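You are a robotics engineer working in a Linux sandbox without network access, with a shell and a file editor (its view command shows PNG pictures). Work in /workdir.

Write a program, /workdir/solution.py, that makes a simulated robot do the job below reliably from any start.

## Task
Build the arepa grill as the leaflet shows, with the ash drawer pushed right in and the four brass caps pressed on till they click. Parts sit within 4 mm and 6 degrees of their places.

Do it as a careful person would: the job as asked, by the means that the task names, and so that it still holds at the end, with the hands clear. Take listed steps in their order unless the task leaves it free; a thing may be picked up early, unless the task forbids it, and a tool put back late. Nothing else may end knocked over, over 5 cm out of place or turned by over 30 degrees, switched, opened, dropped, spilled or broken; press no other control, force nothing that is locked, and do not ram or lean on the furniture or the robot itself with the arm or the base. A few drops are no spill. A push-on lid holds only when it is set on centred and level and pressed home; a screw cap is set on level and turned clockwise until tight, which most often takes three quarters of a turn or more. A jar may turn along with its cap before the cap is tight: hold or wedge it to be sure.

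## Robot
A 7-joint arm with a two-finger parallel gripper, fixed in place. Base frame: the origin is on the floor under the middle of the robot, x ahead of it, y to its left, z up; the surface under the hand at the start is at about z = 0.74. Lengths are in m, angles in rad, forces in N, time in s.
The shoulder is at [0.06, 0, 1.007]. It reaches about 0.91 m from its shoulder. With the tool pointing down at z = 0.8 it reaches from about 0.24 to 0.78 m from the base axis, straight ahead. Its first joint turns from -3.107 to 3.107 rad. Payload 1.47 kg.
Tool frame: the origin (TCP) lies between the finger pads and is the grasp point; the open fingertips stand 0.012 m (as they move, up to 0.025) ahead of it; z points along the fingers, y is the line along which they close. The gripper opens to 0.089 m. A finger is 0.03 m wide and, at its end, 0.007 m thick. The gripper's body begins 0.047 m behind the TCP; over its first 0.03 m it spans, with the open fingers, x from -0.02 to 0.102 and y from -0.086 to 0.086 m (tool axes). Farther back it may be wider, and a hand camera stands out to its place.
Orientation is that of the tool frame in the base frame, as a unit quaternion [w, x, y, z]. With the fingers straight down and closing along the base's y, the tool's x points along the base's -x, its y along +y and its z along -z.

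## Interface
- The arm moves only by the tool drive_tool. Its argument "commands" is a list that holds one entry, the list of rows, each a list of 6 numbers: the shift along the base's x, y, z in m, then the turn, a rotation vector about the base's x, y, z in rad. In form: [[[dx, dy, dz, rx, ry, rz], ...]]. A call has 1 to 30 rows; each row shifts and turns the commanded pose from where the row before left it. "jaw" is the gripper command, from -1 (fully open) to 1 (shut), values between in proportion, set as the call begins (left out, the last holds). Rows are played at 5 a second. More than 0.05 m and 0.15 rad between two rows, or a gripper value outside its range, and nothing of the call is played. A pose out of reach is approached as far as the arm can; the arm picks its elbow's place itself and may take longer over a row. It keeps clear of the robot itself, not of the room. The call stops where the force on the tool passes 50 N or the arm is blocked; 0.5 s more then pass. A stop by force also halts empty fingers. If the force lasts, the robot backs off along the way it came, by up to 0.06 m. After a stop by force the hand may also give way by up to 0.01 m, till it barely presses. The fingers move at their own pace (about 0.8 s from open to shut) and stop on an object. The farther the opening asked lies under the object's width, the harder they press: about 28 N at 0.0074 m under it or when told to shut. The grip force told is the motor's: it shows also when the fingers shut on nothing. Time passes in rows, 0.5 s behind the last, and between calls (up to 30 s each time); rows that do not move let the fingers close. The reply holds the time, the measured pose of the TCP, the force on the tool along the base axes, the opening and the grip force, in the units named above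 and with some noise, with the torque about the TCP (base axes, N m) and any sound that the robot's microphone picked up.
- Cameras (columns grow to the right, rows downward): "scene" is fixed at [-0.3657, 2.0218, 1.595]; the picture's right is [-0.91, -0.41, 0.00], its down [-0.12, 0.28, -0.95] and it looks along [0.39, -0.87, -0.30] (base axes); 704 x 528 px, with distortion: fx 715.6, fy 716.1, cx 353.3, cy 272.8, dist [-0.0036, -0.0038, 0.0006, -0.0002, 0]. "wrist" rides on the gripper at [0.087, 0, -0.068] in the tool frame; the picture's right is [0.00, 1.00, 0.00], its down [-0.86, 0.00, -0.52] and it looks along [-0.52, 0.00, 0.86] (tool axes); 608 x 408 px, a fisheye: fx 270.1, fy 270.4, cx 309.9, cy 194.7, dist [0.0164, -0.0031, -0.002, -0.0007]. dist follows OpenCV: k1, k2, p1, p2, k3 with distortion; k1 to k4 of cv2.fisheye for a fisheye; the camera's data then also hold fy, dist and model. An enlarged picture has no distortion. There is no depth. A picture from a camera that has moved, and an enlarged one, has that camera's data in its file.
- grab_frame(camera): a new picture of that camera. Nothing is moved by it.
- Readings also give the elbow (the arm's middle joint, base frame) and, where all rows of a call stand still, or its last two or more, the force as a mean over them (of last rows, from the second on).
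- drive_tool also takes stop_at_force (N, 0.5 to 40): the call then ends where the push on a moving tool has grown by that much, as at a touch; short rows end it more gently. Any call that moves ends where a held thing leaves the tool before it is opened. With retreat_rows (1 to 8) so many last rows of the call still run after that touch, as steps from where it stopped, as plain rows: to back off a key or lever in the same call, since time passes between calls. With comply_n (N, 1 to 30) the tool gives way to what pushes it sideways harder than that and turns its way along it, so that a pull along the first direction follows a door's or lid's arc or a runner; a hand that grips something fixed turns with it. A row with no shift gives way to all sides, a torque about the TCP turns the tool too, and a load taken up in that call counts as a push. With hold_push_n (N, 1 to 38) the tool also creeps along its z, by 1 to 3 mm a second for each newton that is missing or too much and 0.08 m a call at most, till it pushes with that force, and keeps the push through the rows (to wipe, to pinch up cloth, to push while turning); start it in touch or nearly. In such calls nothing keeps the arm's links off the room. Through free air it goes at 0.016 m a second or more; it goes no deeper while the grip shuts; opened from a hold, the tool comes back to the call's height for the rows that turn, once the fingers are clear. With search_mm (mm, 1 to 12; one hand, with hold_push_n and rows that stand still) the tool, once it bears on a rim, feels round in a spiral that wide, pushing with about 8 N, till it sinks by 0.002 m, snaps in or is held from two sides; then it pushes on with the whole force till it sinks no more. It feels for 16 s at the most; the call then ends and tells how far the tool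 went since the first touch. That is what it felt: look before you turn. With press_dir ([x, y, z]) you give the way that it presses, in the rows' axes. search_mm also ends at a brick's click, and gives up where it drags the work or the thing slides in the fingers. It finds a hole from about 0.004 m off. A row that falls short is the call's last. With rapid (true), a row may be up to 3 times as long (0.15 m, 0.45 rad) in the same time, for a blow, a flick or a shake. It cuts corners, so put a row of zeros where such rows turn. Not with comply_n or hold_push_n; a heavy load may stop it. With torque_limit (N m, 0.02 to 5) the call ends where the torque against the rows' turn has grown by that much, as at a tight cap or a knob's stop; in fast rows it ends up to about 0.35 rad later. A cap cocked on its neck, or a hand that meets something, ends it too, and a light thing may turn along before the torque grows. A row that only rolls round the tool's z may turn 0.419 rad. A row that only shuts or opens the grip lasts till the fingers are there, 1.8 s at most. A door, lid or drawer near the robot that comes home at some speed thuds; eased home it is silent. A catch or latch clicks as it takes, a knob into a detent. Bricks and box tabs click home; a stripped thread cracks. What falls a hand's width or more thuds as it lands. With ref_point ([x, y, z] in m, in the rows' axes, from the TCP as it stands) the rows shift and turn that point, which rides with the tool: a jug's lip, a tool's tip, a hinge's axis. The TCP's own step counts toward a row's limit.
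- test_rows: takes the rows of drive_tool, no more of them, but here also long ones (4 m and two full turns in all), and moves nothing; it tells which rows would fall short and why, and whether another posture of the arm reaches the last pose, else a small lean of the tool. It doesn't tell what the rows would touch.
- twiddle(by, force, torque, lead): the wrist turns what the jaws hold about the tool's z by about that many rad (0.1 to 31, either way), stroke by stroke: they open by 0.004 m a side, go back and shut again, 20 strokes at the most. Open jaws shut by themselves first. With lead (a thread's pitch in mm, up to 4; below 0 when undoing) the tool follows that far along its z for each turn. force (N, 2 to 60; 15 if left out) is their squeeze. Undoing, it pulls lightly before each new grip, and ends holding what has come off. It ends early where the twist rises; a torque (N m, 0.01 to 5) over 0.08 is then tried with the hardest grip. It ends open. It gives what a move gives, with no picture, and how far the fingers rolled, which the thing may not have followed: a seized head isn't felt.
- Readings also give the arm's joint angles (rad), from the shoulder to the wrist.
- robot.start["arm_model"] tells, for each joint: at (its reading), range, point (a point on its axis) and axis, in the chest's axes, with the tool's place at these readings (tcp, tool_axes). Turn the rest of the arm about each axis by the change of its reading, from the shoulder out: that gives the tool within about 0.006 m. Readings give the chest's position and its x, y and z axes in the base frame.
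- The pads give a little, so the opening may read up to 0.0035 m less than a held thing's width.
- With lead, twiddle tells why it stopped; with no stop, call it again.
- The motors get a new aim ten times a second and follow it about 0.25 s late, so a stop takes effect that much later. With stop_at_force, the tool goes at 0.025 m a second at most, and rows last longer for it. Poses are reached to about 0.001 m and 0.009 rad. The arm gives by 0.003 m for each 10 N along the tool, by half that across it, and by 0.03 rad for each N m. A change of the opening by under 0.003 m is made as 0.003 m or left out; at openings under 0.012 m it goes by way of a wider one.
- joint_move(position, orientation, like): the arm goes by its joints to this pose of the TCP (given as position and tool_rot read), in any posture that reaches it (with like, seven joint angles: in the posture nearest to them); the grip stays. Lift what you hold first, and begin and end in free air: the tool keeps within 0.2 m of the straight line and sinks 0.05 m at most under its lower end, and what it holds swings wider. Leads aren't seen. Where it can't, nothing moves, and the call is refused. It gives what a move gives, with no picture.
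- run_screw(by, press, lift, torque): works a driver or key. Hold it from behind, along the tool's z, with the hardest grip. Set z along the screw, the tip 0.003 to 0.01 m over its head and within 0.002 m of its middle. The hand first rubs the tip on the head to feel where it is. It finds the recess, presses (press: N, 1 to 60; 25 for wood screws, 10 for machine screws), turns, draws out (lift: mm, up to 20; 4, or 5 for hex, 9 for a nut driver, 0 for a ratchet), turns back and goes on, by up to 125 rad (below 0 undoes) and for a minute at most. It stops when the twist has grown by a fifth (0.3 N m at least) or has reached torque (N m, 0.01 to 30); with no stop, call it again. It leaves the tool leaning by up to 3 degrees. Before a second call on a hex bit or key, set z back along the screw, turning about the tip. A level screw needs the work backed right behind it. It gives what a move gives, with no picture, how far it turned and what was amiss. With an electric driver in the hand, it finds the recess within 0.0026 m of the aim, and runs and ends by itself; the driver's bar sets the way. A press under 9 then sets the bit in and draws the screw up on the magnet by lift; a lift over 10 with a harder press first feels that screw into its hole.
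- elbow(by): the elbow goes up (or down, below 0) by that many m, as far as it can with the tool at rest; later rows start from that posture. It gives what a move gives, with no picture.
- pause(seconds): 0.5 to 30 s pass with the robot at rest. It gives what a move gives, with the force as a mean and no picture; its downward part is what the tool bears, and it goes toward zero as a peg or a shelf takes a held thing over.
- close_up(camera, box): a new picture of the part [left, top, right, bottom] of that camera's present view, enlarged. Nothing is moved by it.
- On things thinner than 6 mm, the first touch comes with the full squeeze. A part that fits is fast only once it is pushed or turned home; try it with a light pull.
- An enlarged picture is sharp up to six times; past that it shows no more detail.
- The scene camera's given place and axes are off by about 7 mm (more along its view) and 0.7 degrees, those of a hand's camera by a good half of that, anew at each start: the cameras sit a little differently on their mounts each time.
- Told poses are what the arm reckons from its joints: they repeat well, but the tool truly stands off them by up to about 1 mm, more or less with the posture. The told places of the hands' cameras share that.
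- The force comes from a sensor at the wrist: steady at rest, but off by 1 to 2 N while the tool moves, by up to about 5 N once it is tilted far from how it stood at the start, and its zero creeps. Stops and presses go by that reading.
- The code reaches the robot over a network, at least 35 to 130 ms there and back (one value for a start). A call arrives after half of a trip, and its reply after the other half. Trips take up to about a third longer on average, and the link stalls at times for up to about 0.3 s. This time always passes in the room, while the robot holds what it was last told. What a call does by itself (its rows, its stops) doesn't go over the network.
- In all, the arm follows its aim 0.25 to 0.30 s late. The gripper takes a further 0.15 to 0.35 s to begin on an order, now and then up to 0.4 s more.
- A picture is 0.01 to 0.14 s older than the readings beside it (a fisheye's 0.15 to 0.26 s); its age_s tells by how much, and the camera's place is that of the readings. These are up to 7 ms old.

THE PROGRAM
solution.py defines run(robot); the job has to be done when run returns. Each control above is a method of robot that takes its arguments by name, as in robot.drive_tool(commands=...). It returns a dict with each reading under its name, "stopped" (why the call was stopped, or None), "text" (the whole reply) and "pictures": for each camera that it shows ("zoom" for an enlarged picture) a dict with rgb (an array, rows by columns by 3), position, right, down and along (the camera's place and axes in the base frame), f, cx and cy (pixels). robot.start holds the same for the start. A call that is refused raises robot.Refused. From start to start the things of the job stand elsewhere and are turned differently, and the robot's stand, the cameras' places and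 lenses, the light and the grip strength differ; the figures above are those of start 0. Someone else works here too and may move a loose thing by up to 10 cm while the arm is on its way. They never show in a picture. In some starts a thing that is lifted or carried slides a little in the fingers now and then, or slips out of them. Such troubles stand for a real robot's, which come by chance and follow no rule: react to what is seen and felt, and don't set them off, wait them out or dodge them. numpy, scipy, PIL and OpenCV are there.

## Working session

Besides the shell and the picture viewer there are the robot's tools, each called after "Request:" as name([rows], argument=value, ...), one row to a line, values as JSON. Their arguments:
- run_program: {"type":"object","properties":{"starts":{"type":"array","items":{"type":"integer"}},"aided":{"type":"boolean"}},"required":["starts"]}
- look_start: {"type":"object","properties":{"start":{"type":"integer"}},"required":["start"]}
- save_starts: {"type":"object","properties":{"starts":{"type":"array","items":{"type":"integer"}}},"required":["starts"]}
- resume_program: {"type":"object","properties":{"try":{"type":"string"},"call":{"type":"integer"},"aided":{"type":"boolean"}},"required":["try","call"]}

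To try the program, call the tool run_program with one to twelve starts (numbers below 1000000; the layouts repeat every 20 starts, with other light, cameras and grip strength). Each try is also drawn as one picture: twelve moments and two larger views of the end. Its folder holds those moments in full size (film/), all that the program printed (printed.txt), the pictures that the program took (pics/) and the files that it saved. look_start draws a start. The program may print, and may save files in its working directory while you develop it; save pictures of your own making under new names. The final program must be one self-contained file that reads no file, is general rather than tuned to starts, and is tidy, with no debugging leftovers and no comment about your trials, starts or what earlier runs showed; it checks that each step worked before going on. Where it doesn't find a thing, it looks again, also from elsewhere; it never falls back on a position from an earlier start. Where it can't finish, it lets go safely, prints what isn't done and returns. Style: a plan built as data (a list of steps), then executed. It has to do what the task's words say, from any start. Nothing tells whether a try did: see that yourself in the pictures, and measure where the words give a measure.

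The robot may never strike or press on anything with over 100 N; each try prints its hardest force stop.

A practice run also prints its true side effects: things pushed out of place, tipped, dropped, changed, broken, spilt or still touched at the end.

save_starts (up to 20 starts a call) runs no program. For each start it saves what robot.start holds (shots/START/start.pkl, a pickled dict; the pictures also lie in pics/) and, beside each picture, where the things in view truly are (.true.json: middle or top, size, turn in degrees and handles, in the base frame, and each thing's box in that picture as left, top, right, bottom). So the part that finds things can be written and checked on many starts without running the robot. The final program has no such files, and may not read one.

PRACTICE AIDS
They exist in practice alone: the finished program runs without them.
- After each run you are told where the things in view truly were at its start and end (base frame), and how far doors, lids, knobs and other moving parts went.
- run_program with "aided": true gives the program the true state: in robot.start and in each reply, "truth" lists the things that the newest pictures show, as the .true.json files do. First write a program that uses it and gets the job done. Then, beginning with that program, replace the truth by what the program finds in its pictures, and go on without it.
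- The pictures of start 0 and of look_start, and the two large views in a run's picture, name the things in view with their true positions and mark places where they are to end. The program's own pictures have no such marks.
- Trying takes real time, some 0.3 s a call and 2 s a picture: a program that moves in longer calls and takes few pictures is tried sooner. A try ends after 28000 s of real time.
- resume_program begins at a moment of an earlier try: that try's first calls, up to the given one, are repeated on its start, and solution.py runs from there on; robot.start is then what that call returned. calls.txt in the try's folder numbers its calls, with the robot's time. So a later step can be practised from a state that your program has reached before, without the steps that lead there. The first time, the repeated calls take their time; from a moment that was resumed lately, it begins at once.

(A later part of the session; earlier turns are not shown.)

```bash
cd /workdir && cat src/30_vision.py src/35_bench.py
```

```text
# ------------------------------------------------------------------------------------- pictures

class View:
    """One picture, with its lens, its told place, and the (shape, pose) pairs of the hand in it."""

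    def __init__(self, picture, hand_shapes, mount_error):
        self.rgb = np.asarray(picture["rgb"])
        self.focal = np.array([picture["f"], picture.get("fy", picture["f"])])
        self.centre = np.array([picture["cx"], picture["cy"]])
        self.fisheye = np.array(picture["dist"]) if picture.get("model") == "fisheye" else None
        self.told = shift(*picture["position"])
        axes = np.column_stack([picture["right"], picture["down"], picture["along"]])
        self.told[:3, :3] = Rotation.from_matrix(axes).as_matrix()
        self.pose = self.told @ mount_error
        self.hand = hand_shapes
        smooth = cv2.GaussianBlur(self.rgb.astype(np.float32), (0, 0), 0.7)
        self.slopes = [cv2.Sobel(smooth, -1, *order, scale=1 / 8) for order in ((1, 0), (0, 1))]

    def lens(self, points):
        """The pixels of points that are given in the camera's axes."""
        if self.fisheye is None:
            return points[..., :2] / np.maximum(points[..., 2:], 1e-4) * self.focal + self.centre
        across = np.maximum(np.hypot(points[..., 0], points[..., 1]), 1e-12)
        angle = np.arctan2(across, points[..., 2])
        bent = angle * np.polyval(np.r_[self.fisheye[::-1], 1], np.minimum(angle, 1.4) ** 2)
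        return points[..., :2] * (bent / across)[..., None] * self.focal + self.centre

    def project(self, points):
        return self.lens(apply(inv(self.pose), points))

    def shows(self, pixels, margin=4):
        size = np.array(self.rgb.shape[1::-1])
        inside = ((pixels > margin) & (pixels < size - 1 - margin)).all(axis=-1)
        if self.fisheye is not None:
            inside &= np.linalg.norm(pixels - self.centre, axis=-1) < 0.47 * size[0]
        return inside

    def first_hits(self, rays, things):
        """Depth and normal where rays from the camera meet the hand or the (shape, pose) things."""
        depth, normal = np.full(len(rays), np.inf), np.zeros((len(rays), 3))
        for shape, pose in [*things, *self.hand]:
            far, facing = shape.cast(apply(inv(pose), self.pose[:3, 3]), rays @ pose[:3, :3])
            nearer = far < depth
            depth[nearer], normal[nearer] = far[nearer], facing[nearer] @ pose[:3, :3].T
        return depth, normal


def sample(image, pixels):
    """The image's values at an array of pixel places."""
    grid = pixels.reshape(len(pixels), -1, 2).astype(np.float32)
    values = cv2.remap(image, grid, None, cv2.INTER_LINEAR, borderMode=cv2.BORDER_REPLICATE)
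    return values.reshape(pixels.shape[:-1] + image.shape[2:])


class Trace:
    """The edges of a posed shape that a view should show, and the picture's edges beside them."""

    PITCH = 9

    def __init__(self, view, shape, pose, others, fillers=False):
        self.view = view
        eye = view.pose[:3, 3]
        pixel = np.linalg.norm(apply(pose, shape.middle) - eye) / view.focal[0]
        edge, fraction = shape.edge_samples(apply(inv(pose), eye), self.PITCH * pixel, fillers)
        ends = shape.corners[shape.edges[edge]]
        along = unit(ends[:, 1] - ends[:, 0]) @ pose[:3, :3].T
        local = ends[:, 0] + (ends[:, 1] - ends[:, 0]) * fraction[:, None]
        points = apply(pose, local)
        pixels = view.project(points)
        aside = np.cross(along, unit(points - eye))
        kept = np.flatnonzero(view.shows(pixels) & (np.linalg.norm(aside, axis=1) > 0.25))
        sight = points[kept] - eye
        distance = np.linalg.norm(sight, axis=1)
        (left, left_face), (right, right_face) = (
            view.first_hits(unit(sight + side * unit(aside[kept])), [(shape, pose), *others])
            for side in (-0.02 * MM, 0.02 * MM))
        unhidden = np.minimum(left, right) > distance - 0.5 * MM
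        stands_out = np.maximum(left, right) > distance + 0.7 * MM
        kept = kept[unhidden & (stands_out | ((left_face * right_face).sum(axis=1) < 0.9))]
        self.edge, self.fraction = edge[kept], fraction[kept]
        self.local, self.along, self.pixels = local[kept], along[kept], pixels[kept]
        self.tangent = unit(view.project(points[kept] + 0.1 * MM * along[kept]) - self.pixels)
        self.normal = self.tangent[:, ::-1] * [1, -1]

    def offsets(self, camera_from_shape):
        """How far each sample moves across its edge, in pixels, with the shape posed otherwise."""
        return ((self.view.lens(apply(camera_from_shape, self.local)) - self.pixels) * self.normal).sum(axis=1)

    def scan(self, reach):
        """For each sample and each offset up to reach: how surely, and just where, an edge runs."""
        across = np.arange(-reach, reach + 1)
        grid = (self.pixels[:, None, None] + across[:, None, None] * self.normal[:, None, None]
                + np.linspace(-4.5, 4.5, 7)[:, None] * self.tangent[:, None, None])
        slope_x, slope_y = (sample(slope, grid) for slope in self.view.slopes)
        cos, sin = self.normal.T.astype(np.float32)[:, :, None, None, None]
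        power = ((cos * slope_x + sin * slope_y).mean(axis=2) ** 2).sum(axis=2)
        clutter = ((cos * slope_y - sin * slope_x) ** 2).mean(axis=2).sum(axis=2)
        clutter = ndimage.uniform_filter1d(clutter, 3, axis=1)
        size = np.sqrt(power)
        before, after = np.roll(size, 1, axis=1), np.roll(size, -1, axis=1)
        peak = (size > before) & (size >= after)
        peak[:, [0, -1]] = False
        sure = peak * power / (power + 2 * clutter + 0.3)
        sure *= size / (ndimage.maximum_filter1d(size, 7, axis=1) + 1e-6)
        place = across + peak * 0.5 * (after - before) / np.maximum(2 * size - before - after, 1e-6)
        return sure ** 2, place


# support: the share of a shape's edges that the pictures bear out.
Fit = namedtuple("Fit", "pose support samples")
SEEN, PLAINLY_SEEN = 0.45, 0.72


def best_apart(places, merit, gap, count, pool):
    """The numbers of the best tries, without those whose place is within a gap of a better one's."""
    order = np.argsort(-merit)[:pool]
    places, left, chosen = places[order], np.ones(len(order), bool), []
    while left.any() and len(chosen) < count:
        chosen.append(left.argmax())
        left &= np.linalg.norm(places - places[chosen[-1]], axis=1) > gap
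    return order[chosen]


def align(traces, placings, spread, search=True):
    """Finds the numbers that lay the traces on the pictures' edges.

    placings(numbers) gives each trace's shape in its camera's axes, and spread tells how far each
    number is expected to be off zero. Returns the numbers and, for each sample, how well an edge
    bears it out.
    """
    free = np.flatnonzero(spread)
    basis = np.diag(spread)[free]

    def offsets(scaled):
        return np.concatenate([t.offsets(p) for t, p in zip(traces, placings(scaled @ basis))])

    rates = np.column_stack([offsets(0.01 * row) / 0.01 for row in np.eye(len(free))])
    swing = np.percentile(np.linalg.norm(rates, axis=1), 90)
    reach = int(np.clip(2.2 * swing + 4, 6, 70)) if search else 5
    sure, place = (np.vstack(part) for part in zip(*(t.scan(reach) for t in traces)))
    rows = np.arange(len(sure))
    best = np.zeros(len(free))
    if search:
        rng = np.random.default_rng(0)
        few = rows[::len(rows) // 500 + 1]
        seeds, width, in_pixels = best[None], 1.0, np.linalg.qr(rates, mode="r").T / np.sqrt(len(rates))
        while True:
            blur = max(1.0, width * swing / (9 if len(free) <= 3 else 5))
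            bell = -np.arange(-3 * int(blur), 3 * int(blur) + 1) ** 2 / (2 * blur ** 2)
            field = np.exp(ndimage.grey_dilation(np.log(sure[few] + 1e-6), structure=bell[None]))
            field[:, [0, -1]] = 0
            tries = np.vstack([seeds, rng.choice(seeds, 2000) + width * rng.standard_normal((2000, len(free)))])
            columns = np.clip(np.rint(tries @ rates[few].T).astype(int) + reach, 0, 2 * reach)
            merit = field[np.arange(len(few)), columns].mean(axis=1) * np.exp(-0.01 * (tries ** 2).sum(axis=1))
            seeds = tries[best_apart(tries @ in_pixels, merit, blur, 20, 600)]
            if width * swing < 1.5:
                break
            width *= 0.45
        best = seeds[0]
    for blur in (1.5, 1.2, 1.0, 0.8, 0.7, 0.7):
        miss = place - offsets(best)[:, None]
        pull = sure * np.exp(-miss ** 2 / (2 * blur ** 2))
        nearest = pull.argmax(axis=1)
        weight = pull[rows, nearest]
        stiffness = (rates.T * weight) @ rates + np.eye(len(free))
        best = best + np.linalg.solve(stiffness, rates.T @ (weight * miss[rows, nearest]) - best)
    borne = (sure * (np.abs(place - offsets(best)[:, None]) < 1.5)).max(axis=1)
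    return best @ basis, np.minimum(borne / 0.4, 1)


def fit(shape, pose, views, spread, others=(), pivot=None, search=True):
    """Moves a shape, from the given pose, onto its edges in the views.

    spread gives the expected shifts and turns along the axes of pivot, a frame within the shape.
    """
    pivot = np.eye(4) if pivot is None else pivot
    borne = np.zeros(0)
    for scale in (1.0, 0.25, 0.0) if search else (0.0,):
        traces = [t for t in (Trace(view, shape, pose, others) for view in views) if len(t.local)]
        if sum(len(t.local) for t in traces) < 8:
            return Fit(pose, 0.0, 0)

        def moved(numbers):
            return pose @ pivot @ twist(numbers) @ inv(pivot)

        numbers, borne = align(traces, lambda n: [inv(t.view.pose) @ moved(n) for t in traces],
                               np.asarray(spread) * (scale or 0.25), search=scale > 0)
        pose = moved(numbers)
    return Fit(pose, borne.mean(), len(borne))


def fit_mount(views, shape, pose):
    """How the camera truly sits on the hand, from views of one flat-lying thing from several sides.

    Returns the mount's error, the thing's pose, and how well the poorest view bears them out.
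    """
    spread = np.r_[4 * MM, 4 * MM, 5 * MM, np.full(3, 0.4 * DEG), 8 * MM, 8 * MM, 1.5 * DEG]
    loose = np.r_[12 * MM, 12 * MM, 5 * MM, 0.4 * DEG, 0.4 * DEG, 2 * DEG]
    marks = [view.project(apply(fit(shape, pose, [view], loose).pose, shape.corners)) for view in views]
    error = np.eye(4)

    def corrected(numbers):
        return error @ twist(numbers), pose @ flat(*numbers[6:8], 0, numbers[8])

    def placings(numbers):
        mount, place = corrected(numbers)
        return [inv(view.told @ mount) @ place for view in views]

    def misses(scaled):
        pixels = [view.lens(apply(placing, shape.corners)) for view, placing in zip(views, placings(scaled * spread))]
        return np.r_[0.3 * scaled, np.ravel(pixels) - np.ravel(marks)]

    error, pose = corrected(optimize.least_squares(misses, np.zeros(9), loss="soft_l1").x * spread)
    for _ in range(2):
        for view in views:
            view.pose = view.told @ error
        traces = [Trace(view, shape, pose, ()) for view in views]
        numbers, borne = align(traces, placings, 0.2 * spread)
        error, pose = corrected(numbers)
    shares = np.split(borne, np.cumsum([len(trace.local) for trace in traces])[:-1])
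    return error, pose, min(share.mean() for share in shares)

# ------------------------------------------------------------------------- the bench from above

CELL = 2.5 * MM
GRID_X, GRID_Y = np.arange(0.15, 1.1, CELL), np.arange(-0.85, 0.85, CELL)
GRID = np.stack(np.meshgrid(GRID_X, GRID_Y, indexing="ij"), axis=-1)


def cell_of(points):
    cells = np.rint((np.asarray(points)[..., :2] - GRID[0, 0]) / CELL).astype(int)
    return np.clip(cells, 0, np.array(GRID.shape[:2]) - 1)


def values_at(grid, points):
    return grid[tuple(np.moveaxis(cell_of(points), -1, 0))]


def disc(radius):
    cells = int(round(radius / CELL))
    return (np.hypot(*np.mgrid[-cells:cells + 1, -cells:cells + 1]) <= cells + 0.3).astype(np.uint8)


def grown(mask, radius):
    return cv2.dilate(mask.astype(np.uint8), disc(radius)) > 0


def shrunk(mask, radius):
    return ~grown(~mask, radius)


def filled(size, cells):
    """A mask of the convex hull of some cells."""
    hull = cv2.convexHull(np.ascontiguousarray(cells[:, ::-1], np.int32))
    return cv2.fillConvexPoly(np.zeros(size, np.uint8), hull, 1) > 0


def footprint(shape, pose):
    return np.any([filled(GRID.shape[:2], cell_of(apply(pose, solid))) for solid in shape.solids], axis=0)


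def hidden_by(view, things):
    """The pixels of a view that the (shape, pose) things cover."""
    mask = np.zeros(view.rgb.shape[:2], bool)
    for shape, pose in things:
        for solid in shape.solids:
            points = np.vstack([solid] + [(solid + corner) / 2 for corner in solid[:16]])
            pixels = np.clip(view.project(apply(pose, points)), -2000, 2000)
            mask |= filled(mask.shape, np.rint(pixels[:, ::-1]))
    return mask


def distance_from(mask):
    """How far each cell lies from the mask; below zero within it."""
    if not mask.any():
        return np.ones(mask.shape)
    return CELL * (ndimage.distance_transform_edt(~mask) - ndimage.distance_transform_edt(mask))


def tint(colours, one, other):
    return np.log((colours[..., one] + 6) / (colours[..., other] + 6))


def top_view(view, height, hiders=()):
    """A view's colours on a level plane, and how near it was to each cell (zero where it didn't see)."""
    points = np.dstack([GRID, np.full(GRID.shape[:2], height)])
    pixels = view.project(points)
    hidden = ndimage.maximum_filter(hidden_by(view, [*view.hand, *hiders]), 9)
    seen = view.shows(pixels) & (sample(hidden.astype(np.float32), pixels) == 0)
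    colours = sample(cv2.GaussianBlur(view.rgb.astype(np.float32), (0, 0), 0.8), pixels)
    return colours, seen / np.linalg.norm(points - view.pose[:3, 3], axis=2)


def darkened(colours, painted):
    """Where it is much darker than the paint round about."""
    light, weight = np.log(colours[..., 1] + 6), painted
    for _ in range(3):
        total, count = (cv2.GaussianBlur(part.astype(np.float32), (0, 0), 24) for part in (light * weight, weight))
        usual = total / (count + 1e-6)
        weight = painted & (light > usual - 0.15)
    return cv2.GaussianBlur(light - usual, (0, 0), 1.5) < -0.33


class Bench:
    """What some views show of the bench: its painted top, and the things that lie on it."""

    PLANE = 12 * MM

    def __init__(self, views, height):
        self.views, self.height = views, height
        colours, nearness = map(np.array, zip(*(top_view(view, height + self.PLANE) for view in views)))
        nearest = nearness.argmax(axis=0)[None]
        self.colours = np.take_along_axis(colours, nearest[..., None], axis=0)[0]
        self.seen = nearness.max(axis=0) > 0
        near = nearness.max(axis=0) > np.percentile(nearness.max(axis=0)[self.seen], 50)
        self.paint = np.percentile(tint(self.colours, 0, 1)[near], 20)
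        painted = (nearness > 0) & (tint(colours, 0, 1) < 0.42 * self.paint)
        bare = np.array([mask & ~darkened(image, mask) for image, mask in zip(colours, painted)])
        self.covered = self.seen & ~np.take_along_axis(bare, nearest, axis=0)[0]

    def top_and_clutter(self, things):
        """The cells of the bench's top, and those where something other than the given things stands."""
        seen = bare = np.zeros_like(self.seen)
        for view in self.views:
            colours, nearness = top_view(view, self.height, things)
            seen, bare = seen | (nearness > 0), bare | (nearness > 0) & (tint(colours, 0, 1) < 0.4 * self.paint)
        patches, count = ndimage.label(shrunk(grown(bare, 5 * MM), 20 * MM))
        sizes = np.bincount(patches.ravel())
        top = grown(filled(bare.shape, np.argwhere((patches > 0) & (sizes[patches] > 0.05 * sizes[1:].max()))), 15 * MM)
        return top, grown(shrunk(seen & ~bare & shrunk(top, 10 * MM), 12 * MM), 12 * MM)

    def candidates(self, name, taken, count):
        """The likeliest poses of a large part that lies flat, going by its outline alone."""
        covered = (self.covered & ~taken).astype(np.float32)[::2, ::2]
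        bare = (self.seen & ~self.covered).astype(np.float32)[::2, ::2]
        yaws, scores = np.arange(0, 360 if name == "drawer" else 180, 5) * DEG, []
        for yaw in yaws:
            inside = np.any([filled((91, 91), np.rint(apply(turn(z=yaw), solid)[:, :2] / (2 * CELL)) + 45)
                             for solid in SHAPES[name].solids], axis=0)
            whole = ndimage.binary_closing(inside, iterations=2)
            rim = ndimage.binary_dilation(whole, iterations=4) & ~ndimage.binary_dilation(whole)
            border = whole & ~ndimage.binary_erosion(whole, iterations=4)
            inner = inside / inside.sum() + border / border.sum()
            scores.append(cv2.filter2D(covered, -1, inner / 2) + cv2.filter2D(bare, -1, rim / rim.sum()))
        scores = np.array(scores)
        peaks = np.argwhere((scores == ndimage.maximum_filter(scores, (7, 9, 9), mode="wrap")) & (scores > 1.15))
        peaks = peaks[np.argsort(-scores[tuple(peaks.T)])[:count]]
        return [(flat(*GRID[2 * i, 2 * j], self.height, yaws[k]), scores[k, i, j] / 2) for k, i, j in peaks]

    def find(self, name, shape, others=()):
        """The likely poses of a large part, the surest first; the others are (shape, pose) pairs that are
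        known already."""
        taken = np.any([np.zeros_like(self.seen)] + [footprint(*other) for other in others], axis=0)
        found = []
        for (start, outline), angle in itertools.product(self.candidates(name, taken, 4), LOOKALIKES.get(name, [0])):
            views = sorted(self.views, key=lambda view: apart(view.pose, start)[0])[:2]
            pose, support, _ = fit(shape, start @ turn(z=angle * DEG), views, [7 * MM, 7 * MM, 0, 0, 0, 3 * DEG])
            found.append((support * outline, pose))
        return [pose for merit, pose in sorted(found, key=lambda pair: -pair[0]) if merit > 0.22]

    def caps(self, others):
        """The poses of the brass caps that lie about clear of the other things, the surest first."""
        taken = grown(np.any([footprint(*other) for other in others], axis=0), 5 * MM)
        brass = (tint(self.colours, 1, 2) > 0.45) & (np.abs(tint(self.colours, 0, 1) - 0.1) < 0.4)
        inside = disc(12 * MM)
        ring = disc(27 * MM) - np.pad(disc(20 * MM), 3)
        score = (cv2.filter2D((brass & self.seen & ~taken).astype(np.float32), -1, inside / inside.sum())
                 - cv2.filter2D((self.covered & ~taken).astype(np.float32), -1, ring / ring.sum()))
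        score = ndimage.gaussian_filter(score, 1)
        peaks = np.argwhere((score == ndimage.maximum_filter(score, 11)) & (score > 0.25))
        return [shift(*GRID[i, j], self.height) for i, j in peaks[np.argsort(-score[tuple(peaks.T)])]
                if np.linalg.norm(GRID[i, j] - SHOULDER[:2]) < 0.85]
```

```bash
cd /workdir && cat src/37_search.py src/40_arm.py
```

```text
# ----------------------------------------------------------------------- parts that have fallen

def resting(name, x=0, y=0):
    """A part's pose, turned by so many degrees, with its middle over the origin and its lowest point on it."""
    shape, pose = SHAPES[name], turn(x * DEG, y * DEG)
    return shift(*-apply(pose, shape.middle)[:2], -apply(pose, shape.corners)[:, 2].min()) @ pose


# The ways in which each part comes to lie on level ground, the handiest first.
RESTS = {name: [resting(name, *angles) for angles in turns] for name, turns in {
    "post": [(0, 90), (0, 0)], "side panel": [(90, 0)], "end panel": [(97.2, 0)], "drawer": [(0, 0)], "grate": [(0, 0)],
    "bar": [(0, 0)], "cap": [(0, 0), (0, 90), (0, 180)]}.items()}


def level_axes(shape, pose):
    """A frame within a posed shape: at its middle, with the base frame's axes."""
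    return inv(pose) @ shift(*apply(pose, shape.middle))


class Overhead(View):
    """A view of the bench, redrawn as if the camera had looked straight down, with the edges, the brass
    and the orange in it that belong neither to the bench's paint nor to a known thing."""

    SIZE, SLANTS = 600, 12

    def __init__(self, view, scene, part):
        def masks(*names):
            return grown(hidden_by(self, [(t.shape, t.pose) for t in scene.named(*names) if t is not part]), 2 * CELL)

        half, focal, eye = self.SIZE / 2, view.focal[0], view.pose[:3, 3]
        places = np.dstack([*(np.mgrid[:self.SIZE, :self.SIZE][::-1] - half) / focal, np.ones((self.SIZE, self.SIZE))])
        places = eye + places * [1, -1, -1] * (eye[2] - scene.height)
        pixels = view.project(places)
        super().__init__(dict(rgb=sample(view.rgb, pixels), f=focal, cx=half, cy=half, position=eye,
                              right=[1, 0, 0], down=[0, -1, 0], along=[0, 0, -1]), [], np.eye(4))
        self.seen = view.shows(pixels) & ~grown(hidden_by(self, view.hand), 2 * CELL) & (values_at(scene.to_clutter, places) > 0)
        colours = cv2.GaussianBlur(self.rgb.astype(np.float32), (0, 0), 1)
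        redness, known = tint(colours, 0, 1), scene.solids(without=[part])
        brass = (tint(colours, 1, 2) - 0.8 * redness > 0.55) & (np.abs(redness - 0.25) < 0.35)
        self.brass = cv2.GaussianBlur((brass & self.seen & ~masks("cap")).astype(np.float32), (0, 0), 5)
        orange = np.where(masks("rack", "holder"), np.interp(redness, [0.4, 0.7], [-1, 0.5]), np.interp(redness, [0.2, 0.5], [-1, 1]))
        self.orange = cv2.GaussianBlur(orange * (self.seen & ~masks("post", *PANELS)), (0, 0), 2)
        painted = shrunk(grown(redness < 0.42 * np.percentile(redness[self.seen], 10), CELL), 5 * CELL)
        slope = (self.slopes[0] + 1j * self.slopes[1]) / (colours.mean(axis=2, keepdims=True) + 25)
        slope = np.sqrt(ndimage.gaussian_filter((slope ** 2).mean(axis=2), 0.8))
        lines = cv2.Canny(*(np.rint(1000 * part).astype(np.int16) for part in (slope.real, slope.imag)), 20, 35, L2gradient=True)
        rows, columns = np.nonzero(self.seen & ~painted & (lines > 0))
        slant = np.angle(slope[rows, columns]) + np.pi / 2
        marks = [np.zeros((1, 4))]
        for thing in known:
            trace = Trace(self, *thing, [other for other in known if other is not thing], fillers=True)
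            marks += [self.marks(trace.pixels + run * trace.tangent, np.angle(trace.tangent @ [1, 1j])) for run in range(-4, 5, 2)]
        new = cKDTree(np.vstack(marks)).query(self.marks(np.column_stack([columns, rows]), slant))[0] > 2.5
        self.gaps = []
        for number in range(self.SLANTS):
            alike = new & (np.abs(wrap(slant - number * np.pi / self.SLANTS, np.pi)) < 14 * DEG)
            empty = np.ones((self.SIZE, self.SIZE), np.uint8)
            empty[rows[alike], columns[alike]] = 0
            self.gaps.append(np.minimum(cv2.distanceTransform(empty, cv2.DIST_L2, 5), 99))
        self.blur = self.field = None

    @staticmethod
    def marks(pixels, slants):
        return np.column_stack([pixels, 2.5 * np.cos(2 * slants), 2.5 * np.sin(2 * slants)])

    def cells(self, x, y, z):
        scale = self.focal[0] / np.minimum(z, -0.01)
        return tuple(np.clip(scale * part + self.SIZE / 2 + 0.5, 0, self.SIZE - 1).astype(int) for part in (y, -x))

    def brass_at(self, points):
        return self.brass[self.cells(*(points - self.pose[:3, 3]).T)]

    def orange_at(self, points, normals):
        """How much orange the flat faces cover, each given by some points on it and by its normal."""
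        sight = points - self.pose[:3, 3, None, None]
        facing = np.abs((unit(sight.mean(axis=2).T) * normals).sum(axis=1))
        return self.orange[self.cells(*sight)].mean(axis=1) * facing

    def edges_at(self, points, along, blur):
        """How much nearer than is usual thereabouts an edge runs to each point, in that point's direction."""
        if blur != self.blur:
            near = [np.exp(-gap ** 2 / (2 * blur ** 2)) for gap in self.gaps]
            self.blur, self.field = blur, np.array([(some - cv2.blur(some, (31, 31))) * self.seen for some in near])
        x, y, z = points - self.pose[:3, 3, None, None].astype(np.float32)
        slant = np.arctan2(along[1] * z - along[2] * y, along[2] * x - along[0] * z)
        return self.field[(np.rint(slant * self.SLANTS / np.pi).astype(int) % self.SLANTS, *self.cells(x, y, z))]


class Hunt:
    """A search for a part that lies more or less in one of its RESTS. A try is the place of the part's
    middle, two tilts and a yaw."""

    def __init__(self, name, rest, overheads, scene):
        shape, view = SHAPES[name], overheads[0]
        self.name, self.overheads, self.scene, self.rng = name, overheads, scene, np.random.default_rng(0)
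        self.blurs = (4, 3, 2.5) if name == "bar" else (4, 2.5, 1.5, 1.2)
        self.middle = apply(rest, shape.middle)
        self.centred = shift(*-self.middle) @ rest
        skin = apply(self.centred, shape.skin(shape.radius / 5))
        self.underside = skin[np.argsort(skin[:, 2] + 3 * MM * self.rng.random(len(skin)))[:40]]
        self.face = self.rng.permutation(skin)[:50]
        size = np.ptp(skin, axis=0) / 2
        tall = size[2] > 2 * size[:2].max()
        traces = [Trace(view, shape, shift(*view.pose[:3, 3] - shape.radius * place) @ self.centred, [])
                  for place in (box(2, 2, (6, 6))[::2] if tall else np.array([[0, 0, 6]]))]
        local, along = (np.vstack(parts) for parts in zip(*((trace.local, trace.along) for trace in traces)))
        few = self.rng.permutation(len(local))[:60]
        self.outline, self.along = apply(self.centred, local[few]), along[few]
        across = self.outline[:, size[:2].argmin()]
        self.one_side = across > (across.min() + across.max()) / 2
        levers = np.maximum(size[1::-1], size[2])
        self.free = np.r_[1, 1, 1, levers > 20 * MM, name != "cap" or abs(rest[2, 2]) < 0.5]
        self.scale = np.r_[1, 1, 1.5, 1.5 / np.maximum(levers, 20 * MM), 1 / np.hypot(*size[:2])] * MM

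    @staticmethod
    def placed(tries, points, shifted=True):
        turned = Rotation.from_euler("xyz", tries[:, 3:]).as_matrix() @ points.T + shifted * tries[:, :3, None]
        return np.moveaxis(turned.astype(np.float32), 1, 0)

    def strewn(self, around, radius, ground, count=5000):
        """Tries round a place, most of them resting on the ground, which is a grid of heights."""
        rng, tries = self.rng, np.zeros((count, 6))
        tries[:, :2] = around + radius * rng.uniform(-1, 1, (count, 2)) * rng.random((count, 1)) ** 0.3
        tries[:, 3:5] = rng.laplace(0, 9 * DEG, (count, 2)) * (rng.random((count, 1)) < 0.7) * self.free[3:5]
        if self.name in PANELS:
            tries[:, 3:5] += rng.uniform(-90 * DEG, 90 * DEG, (count, 2)) * (rng.random((count, 2)) < [0.7, 0.25])
        tries[:, 5] = rng.uniform(-np.pi, np.pi, count) * self.free[5]
        points = np.moveaxis(self.placed(tries, self.underside), 0, -1)
        low, high = ((under - points[..., 2]).max(axis=1) for under in (self.scene.height, values_at(ground, points)))
        tries[:, 2] = low + (high - low) * np.minimum((1.5 if self.name in PANELS else 5) * rng.random(count), 1)
        return tries

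    def merits(self, tries, blur):
        points, along = self.placed(tries, self.outline), self.placed(tries, self.along, shifted=False)
        values = np.mean([view.edges_at(points, along, blur) for view in self.overheads], axis=0)
        one, other = values[:, self.one_side].mean(axis=1), values[:, ~self.one_side].mean(axis=1)
        merits = (one + other) / 2 - np.abs(one - other) / 4
        if self.name == "cap":
            merits = (merits + np.mean([view.brass_at(tries[:, :3]) for view in self.overheads], axis=0)) / 2
        if self.name in PANELS:
            face, normals = self.placed(tries, self.face), Rotation.from_euler("xyz", tries[:, 3:]).apply([0, 0, 1])
            merits = (merits + np.mean([view.orange_at(face, normals) for view in self.overheads], axis=0)) / 2
        sunk = self.scene.height - self.placed(tries, self.underside)[2].min(axis=1)
        return merits * (values_at(self.scene.to_edge, tries) > -10 * MM) * (sunk < 4 * MM)

    def own_merit(self):
        """The merit of the very pose that was given as the rest."""
        return self.merits(np.r_[self.middle, 0, 0, 0][None], self.blurs[-1])[0]

    def best(self, around, radius, ground):
        """The likeliest poses, as (merit, pose) pairs."""
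        batches = [self.strewn(around, radius, ground) for _ in range(30)]
        for blur in np.repeat(self.blurs, 3):
            merits = np.concatenate([self.merits(batch, blur) for batch in batches])
            tries = np.vstack(batches)
            chosen = best_apart(tries / self.scale, merits, 14, int(15 * blur + 10), 4000)
            seeds, size = tries[chosen], (50, len(chosen), 6)
            steps = [self.rng.standard_normal(size) * self.rng.choice([0, 0.6, 1.5], size) for _ in range(4)]
            reversed_seeds = seeds * [1, 1, 1, -1, -1, 1] + [0, 0, 0, 0, 0, np.pi * self.free[5]]
            batches = [seeds, reversed_seeds, *(np.vstack(seeds + blur * self.free * self.scale * step) for step in steps)]
        seeds = np.vstack([seeds[:8], reversed_seeds[:2]])
        return [(merit, flat(*seed[:3], seed[5]) @ turn(y=seed[4]) @ turn(x=seed[3]) @ self.centred)
                for merit, seed in zip(self.merits(seeds, blur), seeds)]


# merit: how much of what is new in the views it accounts for. hint: the pose from which it was fitted.
Find = namedtuple("Find", "merit support pose hint fitter")


class Finder:
    """Looks for a part that has gone astray, among the known things of a scene."""

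    def __init__(self, scene, part):
        self.scene, self.part, self.name, self.shape = scene, part, part.name, part.shape
        self.known, self.ground = scene.solids(without=[part]), scene.relief([part]) + scene.height
        self.twins = [other.pose for other in scene.named(part.name) if other is not part]

    def judged(self, pose, views, spread, pivot, doubt=0.0):
        """A fit's support and pose. One in which the part would float, sink into something, or be mostly
        hidden, counts for less."""
        pose, support, samples = fit(self.shape, pose, views, spread, self.known, pivot)
        support *= min(samples / (1 + 0.4 * sum(len(Trace(view, self.shape, pose, []).local) for view in views)), 1)
        for middle in (apply(inv(twin) @ pose, [self.shape.middle]) for twin in self.twins):
            if np.linalg.norm(middle - self.shape.middle) < 9 * MM or self.shape.distance(middle)[0] < 1 * MM:
                return 0.0, pose
        gap = abs(self.scene.gaps(apply(pose, self.shape.skin(3 * MM)), self.known).min())
        return support - doubt - np.interp(gap, [2 * MM, 6 * MM], [0, 0.15]), pose

    def fit_in_place(self, pose, views):
        return self.judged(pose, views, np.repeat([0.8 * MM, 0.4 * DEG], 3), shift(*self.shape.middle))

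    def fit_fallen(self, pose, views):
        """The part lying level on the ground, unless it plainly fits better otherwise."""
        shape, spans = self.shape, np.var(self.shape.corners, axis=0)
        turns = np.minimum(2.5 * MM / np.sqrt(spans.sum() - spans), 16 * DEG) * [1, self.name != "bar", self.name != "cap"]
        _, pose = free = self.judged(pose, views, np.r_[np.full(3, 3.5 * MM), turns], shift(*shape.middle), doubt=0.08)
        askew = min((pose @ inv(rest) for rest in RESTS[self.name]), key=tilt_of)
        height = np.percentile(values_at(self.ground, apply(pose, shape.skin(shape.radius / 5))), 70)
        if tilt_of(askew) > 20 * DEG or abs(height - askew[2, 3]) > 25 * MM:
            return free
        level = flat(*apply(pose, shape.middle)[:2], height, yaw_of(askew)) @ inv(askew) @ pose
        level = self.judged(level, views, [3 * MM, 3 * MM, 0.5 * MM, 0, 0, 2 * DEG], level_axes(shape, level))
        return max(level, free, key=lambda pair: pair[0])

    def likeliest(self, views, around, guesses):
        """The likely finds in views from three sides, be they round a place or at guessed poses: a list
        of them for each of the likeliest places."""
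        overheads, finds, places = [Overhead(view, self.scene, self.part) for view in views], [], []
        for rest in RESTS[self.name]:
            for merit, hint in Hunt(self.name, rest, overheads, self.scene).best(around, 0.17, self.ground):
                finds.append(Find(merit, *self.fit_fallen(hint, views), hint, self.fit_fallen))
        for hint, fitter in itertools.product(guesses, (self.fit_in_place, self.fit_fallen)):
            support, pose = fitter(hint, views)
            finds.append(Find(Hunt(self.name, pose, overheads, self.scene).own_merit(), support, pose, hint, fitter))
        for find in sorted(finds, key=lambda find: -find.merit - find.support):
            near = [place for place in places if np.linalg.norm(apply(find.pose - place[0].pose, self.shape.middle)) < 30 * MM]
            if near:
                near[0].append(find)
            elif find.merit + find.support > 0.5:
                places.append([find])
        return places[:3]

    def surest(self, finds, views):
        """The find, among those at one place, that close views bear out best, taken together and one by one."""
        def mended(support, pose):
            alone = [fit(self.shape, pose, [view], np.repeat([1 * MM, 0], 3), self.known).support for view in views]
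            return finds[0]._replace(support=(support + np.mean(alone)) / 2 * (support > 0.2), pose=pose)

        fits = [find.fitter(find.pose, views) for find in finds] + [find.fitter(find.hint, views) for find in finds[:3]]
        fits = sorted(fits, key=lambda pair: -pair[0])[:12]
        return max(itertools.starmap(mended, fits), key=lambda find: find.support)

# ------------------------------------------------------------------------------------------ arm

FULL_OPENING = 0.0888
SHOULDER = np.array([0.06, 0.0, 1.007])
CAMERA_SLANT = 31 * DEG
WELL_BENT, STRAINED = 12 * DEG, -15 * DEG
STILL = np.zeros(6)


class Trouble(Exception):
    """A step did not go as it should."""


class OutOfReach(Trouble):
    """The arm could not follow, as when a joint is at its end."""


def hand(point, yaw, lean=0.0):
    """A tool pose, fingers down. The camera is on the side that yaw points to; lean swings the
    fingers toward that side."""
    return flat(*point, yaw) @ turn(x=np.pi) @ turn(y=lean)


def heading(tool):
    """The yaw of a tool pose."""
    return np.arctan2(tool[0, 1], -tool[1, 1])


def bearing(pose):
    """The direction from the shoulder to a pose, seen from above."""
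    return np.arctan2(pose[1, 3], pose[0, 3] - SHOULDER[0])


def wrist_roll(tool):
    """About how far the last joint is turned in this pose."""
    return wrap(bearing(tool @ shift(z=-0.2)) - heading(tool))


def stretch(tool):
    """How far the wrist is from the shoulder in this pose."""
    axis = tool[:3, 2]
    out = tool[:3, 3] - 0.247 * axis - SHOULDER
    return np.hypot(np.linalg.norm(np.cross(out, axis)) - 0.076, out @ axis)


def wrist_of(tools):
    """About where the wrist is in these poses, seen from the shoulder."""
    axis, place = tools[..., :3, 2], tools[..., :3, 3] - SHOULDER
    out = place * [1, 1, 0]
    return place - 0.247 * axis - 0.076 * unit(out - (out * axis).sum(axis=-1, keepdims=True) * axis)


def wrist_bend(tools):
    """About how far the tool points down from the forearm in these poses. Near zero the wrist locks."""
    axis, wrist = tools[..., :3, 2], wrist_of(tools)
    span = np.linalg.norm(wrist, axis=-1)
    forearm = np.arcsin(wrist[..., 2] / span) - np.arccos(np.minimum((span ** 2 + 0.0347) / (0.7024 * span), 1))
    return forearm - 12.7 * DEG - np.arctan2(axis[..., 2], (axis * unit(wrist * [1, 1, 0])).sum(axis=-1))


WRIST = lathe((20, -46), (38, -33), (50, 0), sides=16) * MM


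def arm_points(tool, opening):
    """Points on the hand and under the wrist, and how much room each one needs."""
    points, needed = hand_points(round(opening, 3))
    return np.vstack([apply(tool, points), SHOULDER + wrist_of(tool) + WRIST]), np.r_[needed, np.full(len(WRIST), 8 * MM)]


def handy(tools, bend=WELL_BENT, askew=28 * DEG):
    """Whether tool poses lean little enough, have the fingers about level with each other, and leave the wrist bent."""
    return (tools[..., 2, 2] < -np.cos(62 * DEG)) & (np.abs(tools[..., 2, 1]) < np.sin(askew)) & (wrist_bend(tools) > bend)


def within_reach(tool):
    return 0.14 < stretch(tool) < 0.638 and abs(wrist_roll(tool)) < 163 * DEG


def pulled_in(tool):
    """The pose, shifted level toward the arm's base, or away from it, as far as the reach demands."""
    for _ in range(100):
        if 0.16 < stretch(tool) < 0.638:
            break
        tool = shift(*np.sign(0.4 - stretch(tool)) * 4 * MM * unit(tool[:2, 3] - SHOULDER[:2])) @ tool
    return tool


class Arm:
    """The robot's controls in terms of poses."""

    def __init__(self, robot):
        self.robot, self.sounds, self.cramped = robot, "", False
        self.read(robot.start)
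        self.aim = self.pose
        self.mount_error = np.eye(4)
        self.wide = View(robot.start["pictures"]["wrist"], [], self.mount_error)
        self.mount = inv(self.pose) @ self.wide.told

    def read(self, reply):
        self.pose = shift(*reply["position"])
        self.pose[:3, :3] = Rotation.from_quat(np.roll(reply["tool_rot"], -1)).as_matrix()
        self.opening = reply["grip_width"]
        self.force, self.torque = np.array(reply.get("mean force", reply["wrist_force"])), reply["wrist_torque"]
        self.twisted, self.roll = abs(reply["joint angles"][2]) > 35 * DEG, reply["joint angles"][-1]
        self.elbow, self.stopped, self.text = np.array(reply["elbow"]), reply["stopped"], reply["text"]
        self.sounds += reply.get("heard", "")

    def drive(self, rows, **options):
        """Plays the rows; tells whether all of them were played."""
        for first in range(0, len(rows), 30):
            some = rows[first:first + 30]
            self.read(self.robot.drive_tool(commands=[[list(map(float, row)) for row in some]], **options))
            if self.stopped or "out of reach" in self.text:
                self.aim = self.pose
                if self.stopped:
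                    return False
                self.cramped = True
                raise OutOfReach("a pose is out of reach")
            for row in some:
                self.aim = stepped(self.aim, row)
        return True

    def rows_through(self, goals, pace):
        """Rows that lead through the poses, each leg eased in and out, within the wrist's roll."""
        rows, start, roll = [], self.aim, self.roll
        for goal in goals:
            swing = wrap(heading(goal) - heading(start))
            roll += wrap(wrist_roll(goal) - wrist_roll(start) + swing) - swing
            if abs(roll) > 185 * DEG:
                swing, roll = swing + np.sign(roll) * 2 * np.pi, wrap(roll)
            rest = step_between(start, stepped(goal, np.r_[0, 0, 0, 0, 0, -swing]))
            count = int(max(np.linalg.norm(rest[:3]) / 0.048, (abs(swing) + np.linalg.norm(rest[3:])) / 0.145) / pace) + 1
            shares = np.r_[0.5, np.ones(count - 1), 0.5] if count > 1 else np.ones(1)
            last = start
            for done in np.cumsum(shares) / shares.sum():
                here = stepped(stepped(start, rest * done), np.r_[0, 0, 0, 0, 0, swing * done])
                rows.append(step_between(last, here))
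                last = here
            start = goal
        return rows

    def poses_through(self, goals, pace):
        return list(itertools.accumulate(self.rows_through(goals, pace), stepped, initial=self.aim))

    def move(self, *goals, pace=1.0, opening=None):
        """Goes through free air and comes to rest."""
        options = {} if opening is None else {"jaw": 1 - 2 * opening / FULL_OPENING}
        if not self.drive(self.rows_through(goals, pace) + [STILL, STILL], **options):
            raise Trouble("the arm was stopped on its way")
        self.aim = self.pose

    def settle(self, goal):
        """Goes through free air to a pose near by, and corrects what is left over."""
        for _ in range(3):
            distance, angle = apart(self.pose, goal)
            if distance < 0.6 * MM and angle < 0.5 * DEG:
                break
            self.move(goal, pace=0.5)

    def feel(self, goal, force, stride=5 * MM, **options):
        """Goes straight and slowly toward a pose till the push has grown by force; tells whether
        it got there."""
        step = step_between(self.aim, goal)
        count = int(max(np.linalg.norm(step[:3]) / stride, np.linalg.norm(step[3:]) / 0.05)) + 1
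        return self.drive([step / count] * count, stop_at_force=force, **options)

    def grip(self, opening):
        self.drive([STILL], jaw=1 - 2 * opening / FULL_OPENING)

    def lift_elbow(self):
        """Brings the elbow back to the top, if it has swung out sideways."""
        out = turn(z=bearing(self.pose @ shift(z=-0.25)))
        if abs((self.elbow - SHOULDER) @ out[:3, 1]) > 0.08:
            self.read(self.robot.elbow(by=0.3))
            self.aim = self.pose

    def unfold(self, goal):
        """Goes to a pose with the elbow straight up, whatever the posture was."""
        like = [float(bearing(goal)), 0, 0, 1.5, 0, 1.5, float(wrist_roll(goal))]
        orientation = np.roll(Rotation.from_matrix(goal[:3, :3]).as_quat(), 1)
        with suppress(self.robot.Refused):
            self.read(self.robot.joint_move(position=goal[:3, 3].tolist(), orientation=orientation.tolist(), like=like))
        self.aim, self.cramped = self.pose, False

    def view(self, picture):
        return View(picture, [(finger_shape(round(self.opening, 3)), self.pose)], self.mount_error)

    def look(self):
        """The hand camera's whole picture."""
        self.wide = self.view(self.robot.grab_frame(camera="wrist")["pictures"]["wrist"])
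        self.mount = inv(self.pose) @ self.wide.told
        return self.wide

    def look_at(self, points, margin=8):
        """An enlarged picture that holds the points."""
        size = np.array(self.wide.rgb.shape[1::-1])
        pixels = self.wide.lens(apply(inv(self.pose @ self.mount @ self.mount_error), points))
        pixels = np.clip(pixels, self.wide.centre - 190, self.wide.centre + 190)
        middle = (pixels.min(axis=0) + pixels.max(axis=0)) / 2
        half = np.maximum(np.ptp(pixels, axis=0) / 2 + margin, 45)
        frame = np.r_[np.maximum(middle - half, 0), np.minimum(middle + half, size)]
        return self.view(self.robot.close_up(camera="wrist", box=[int(v) for v in frame])["pictures"]["zoom"])
```

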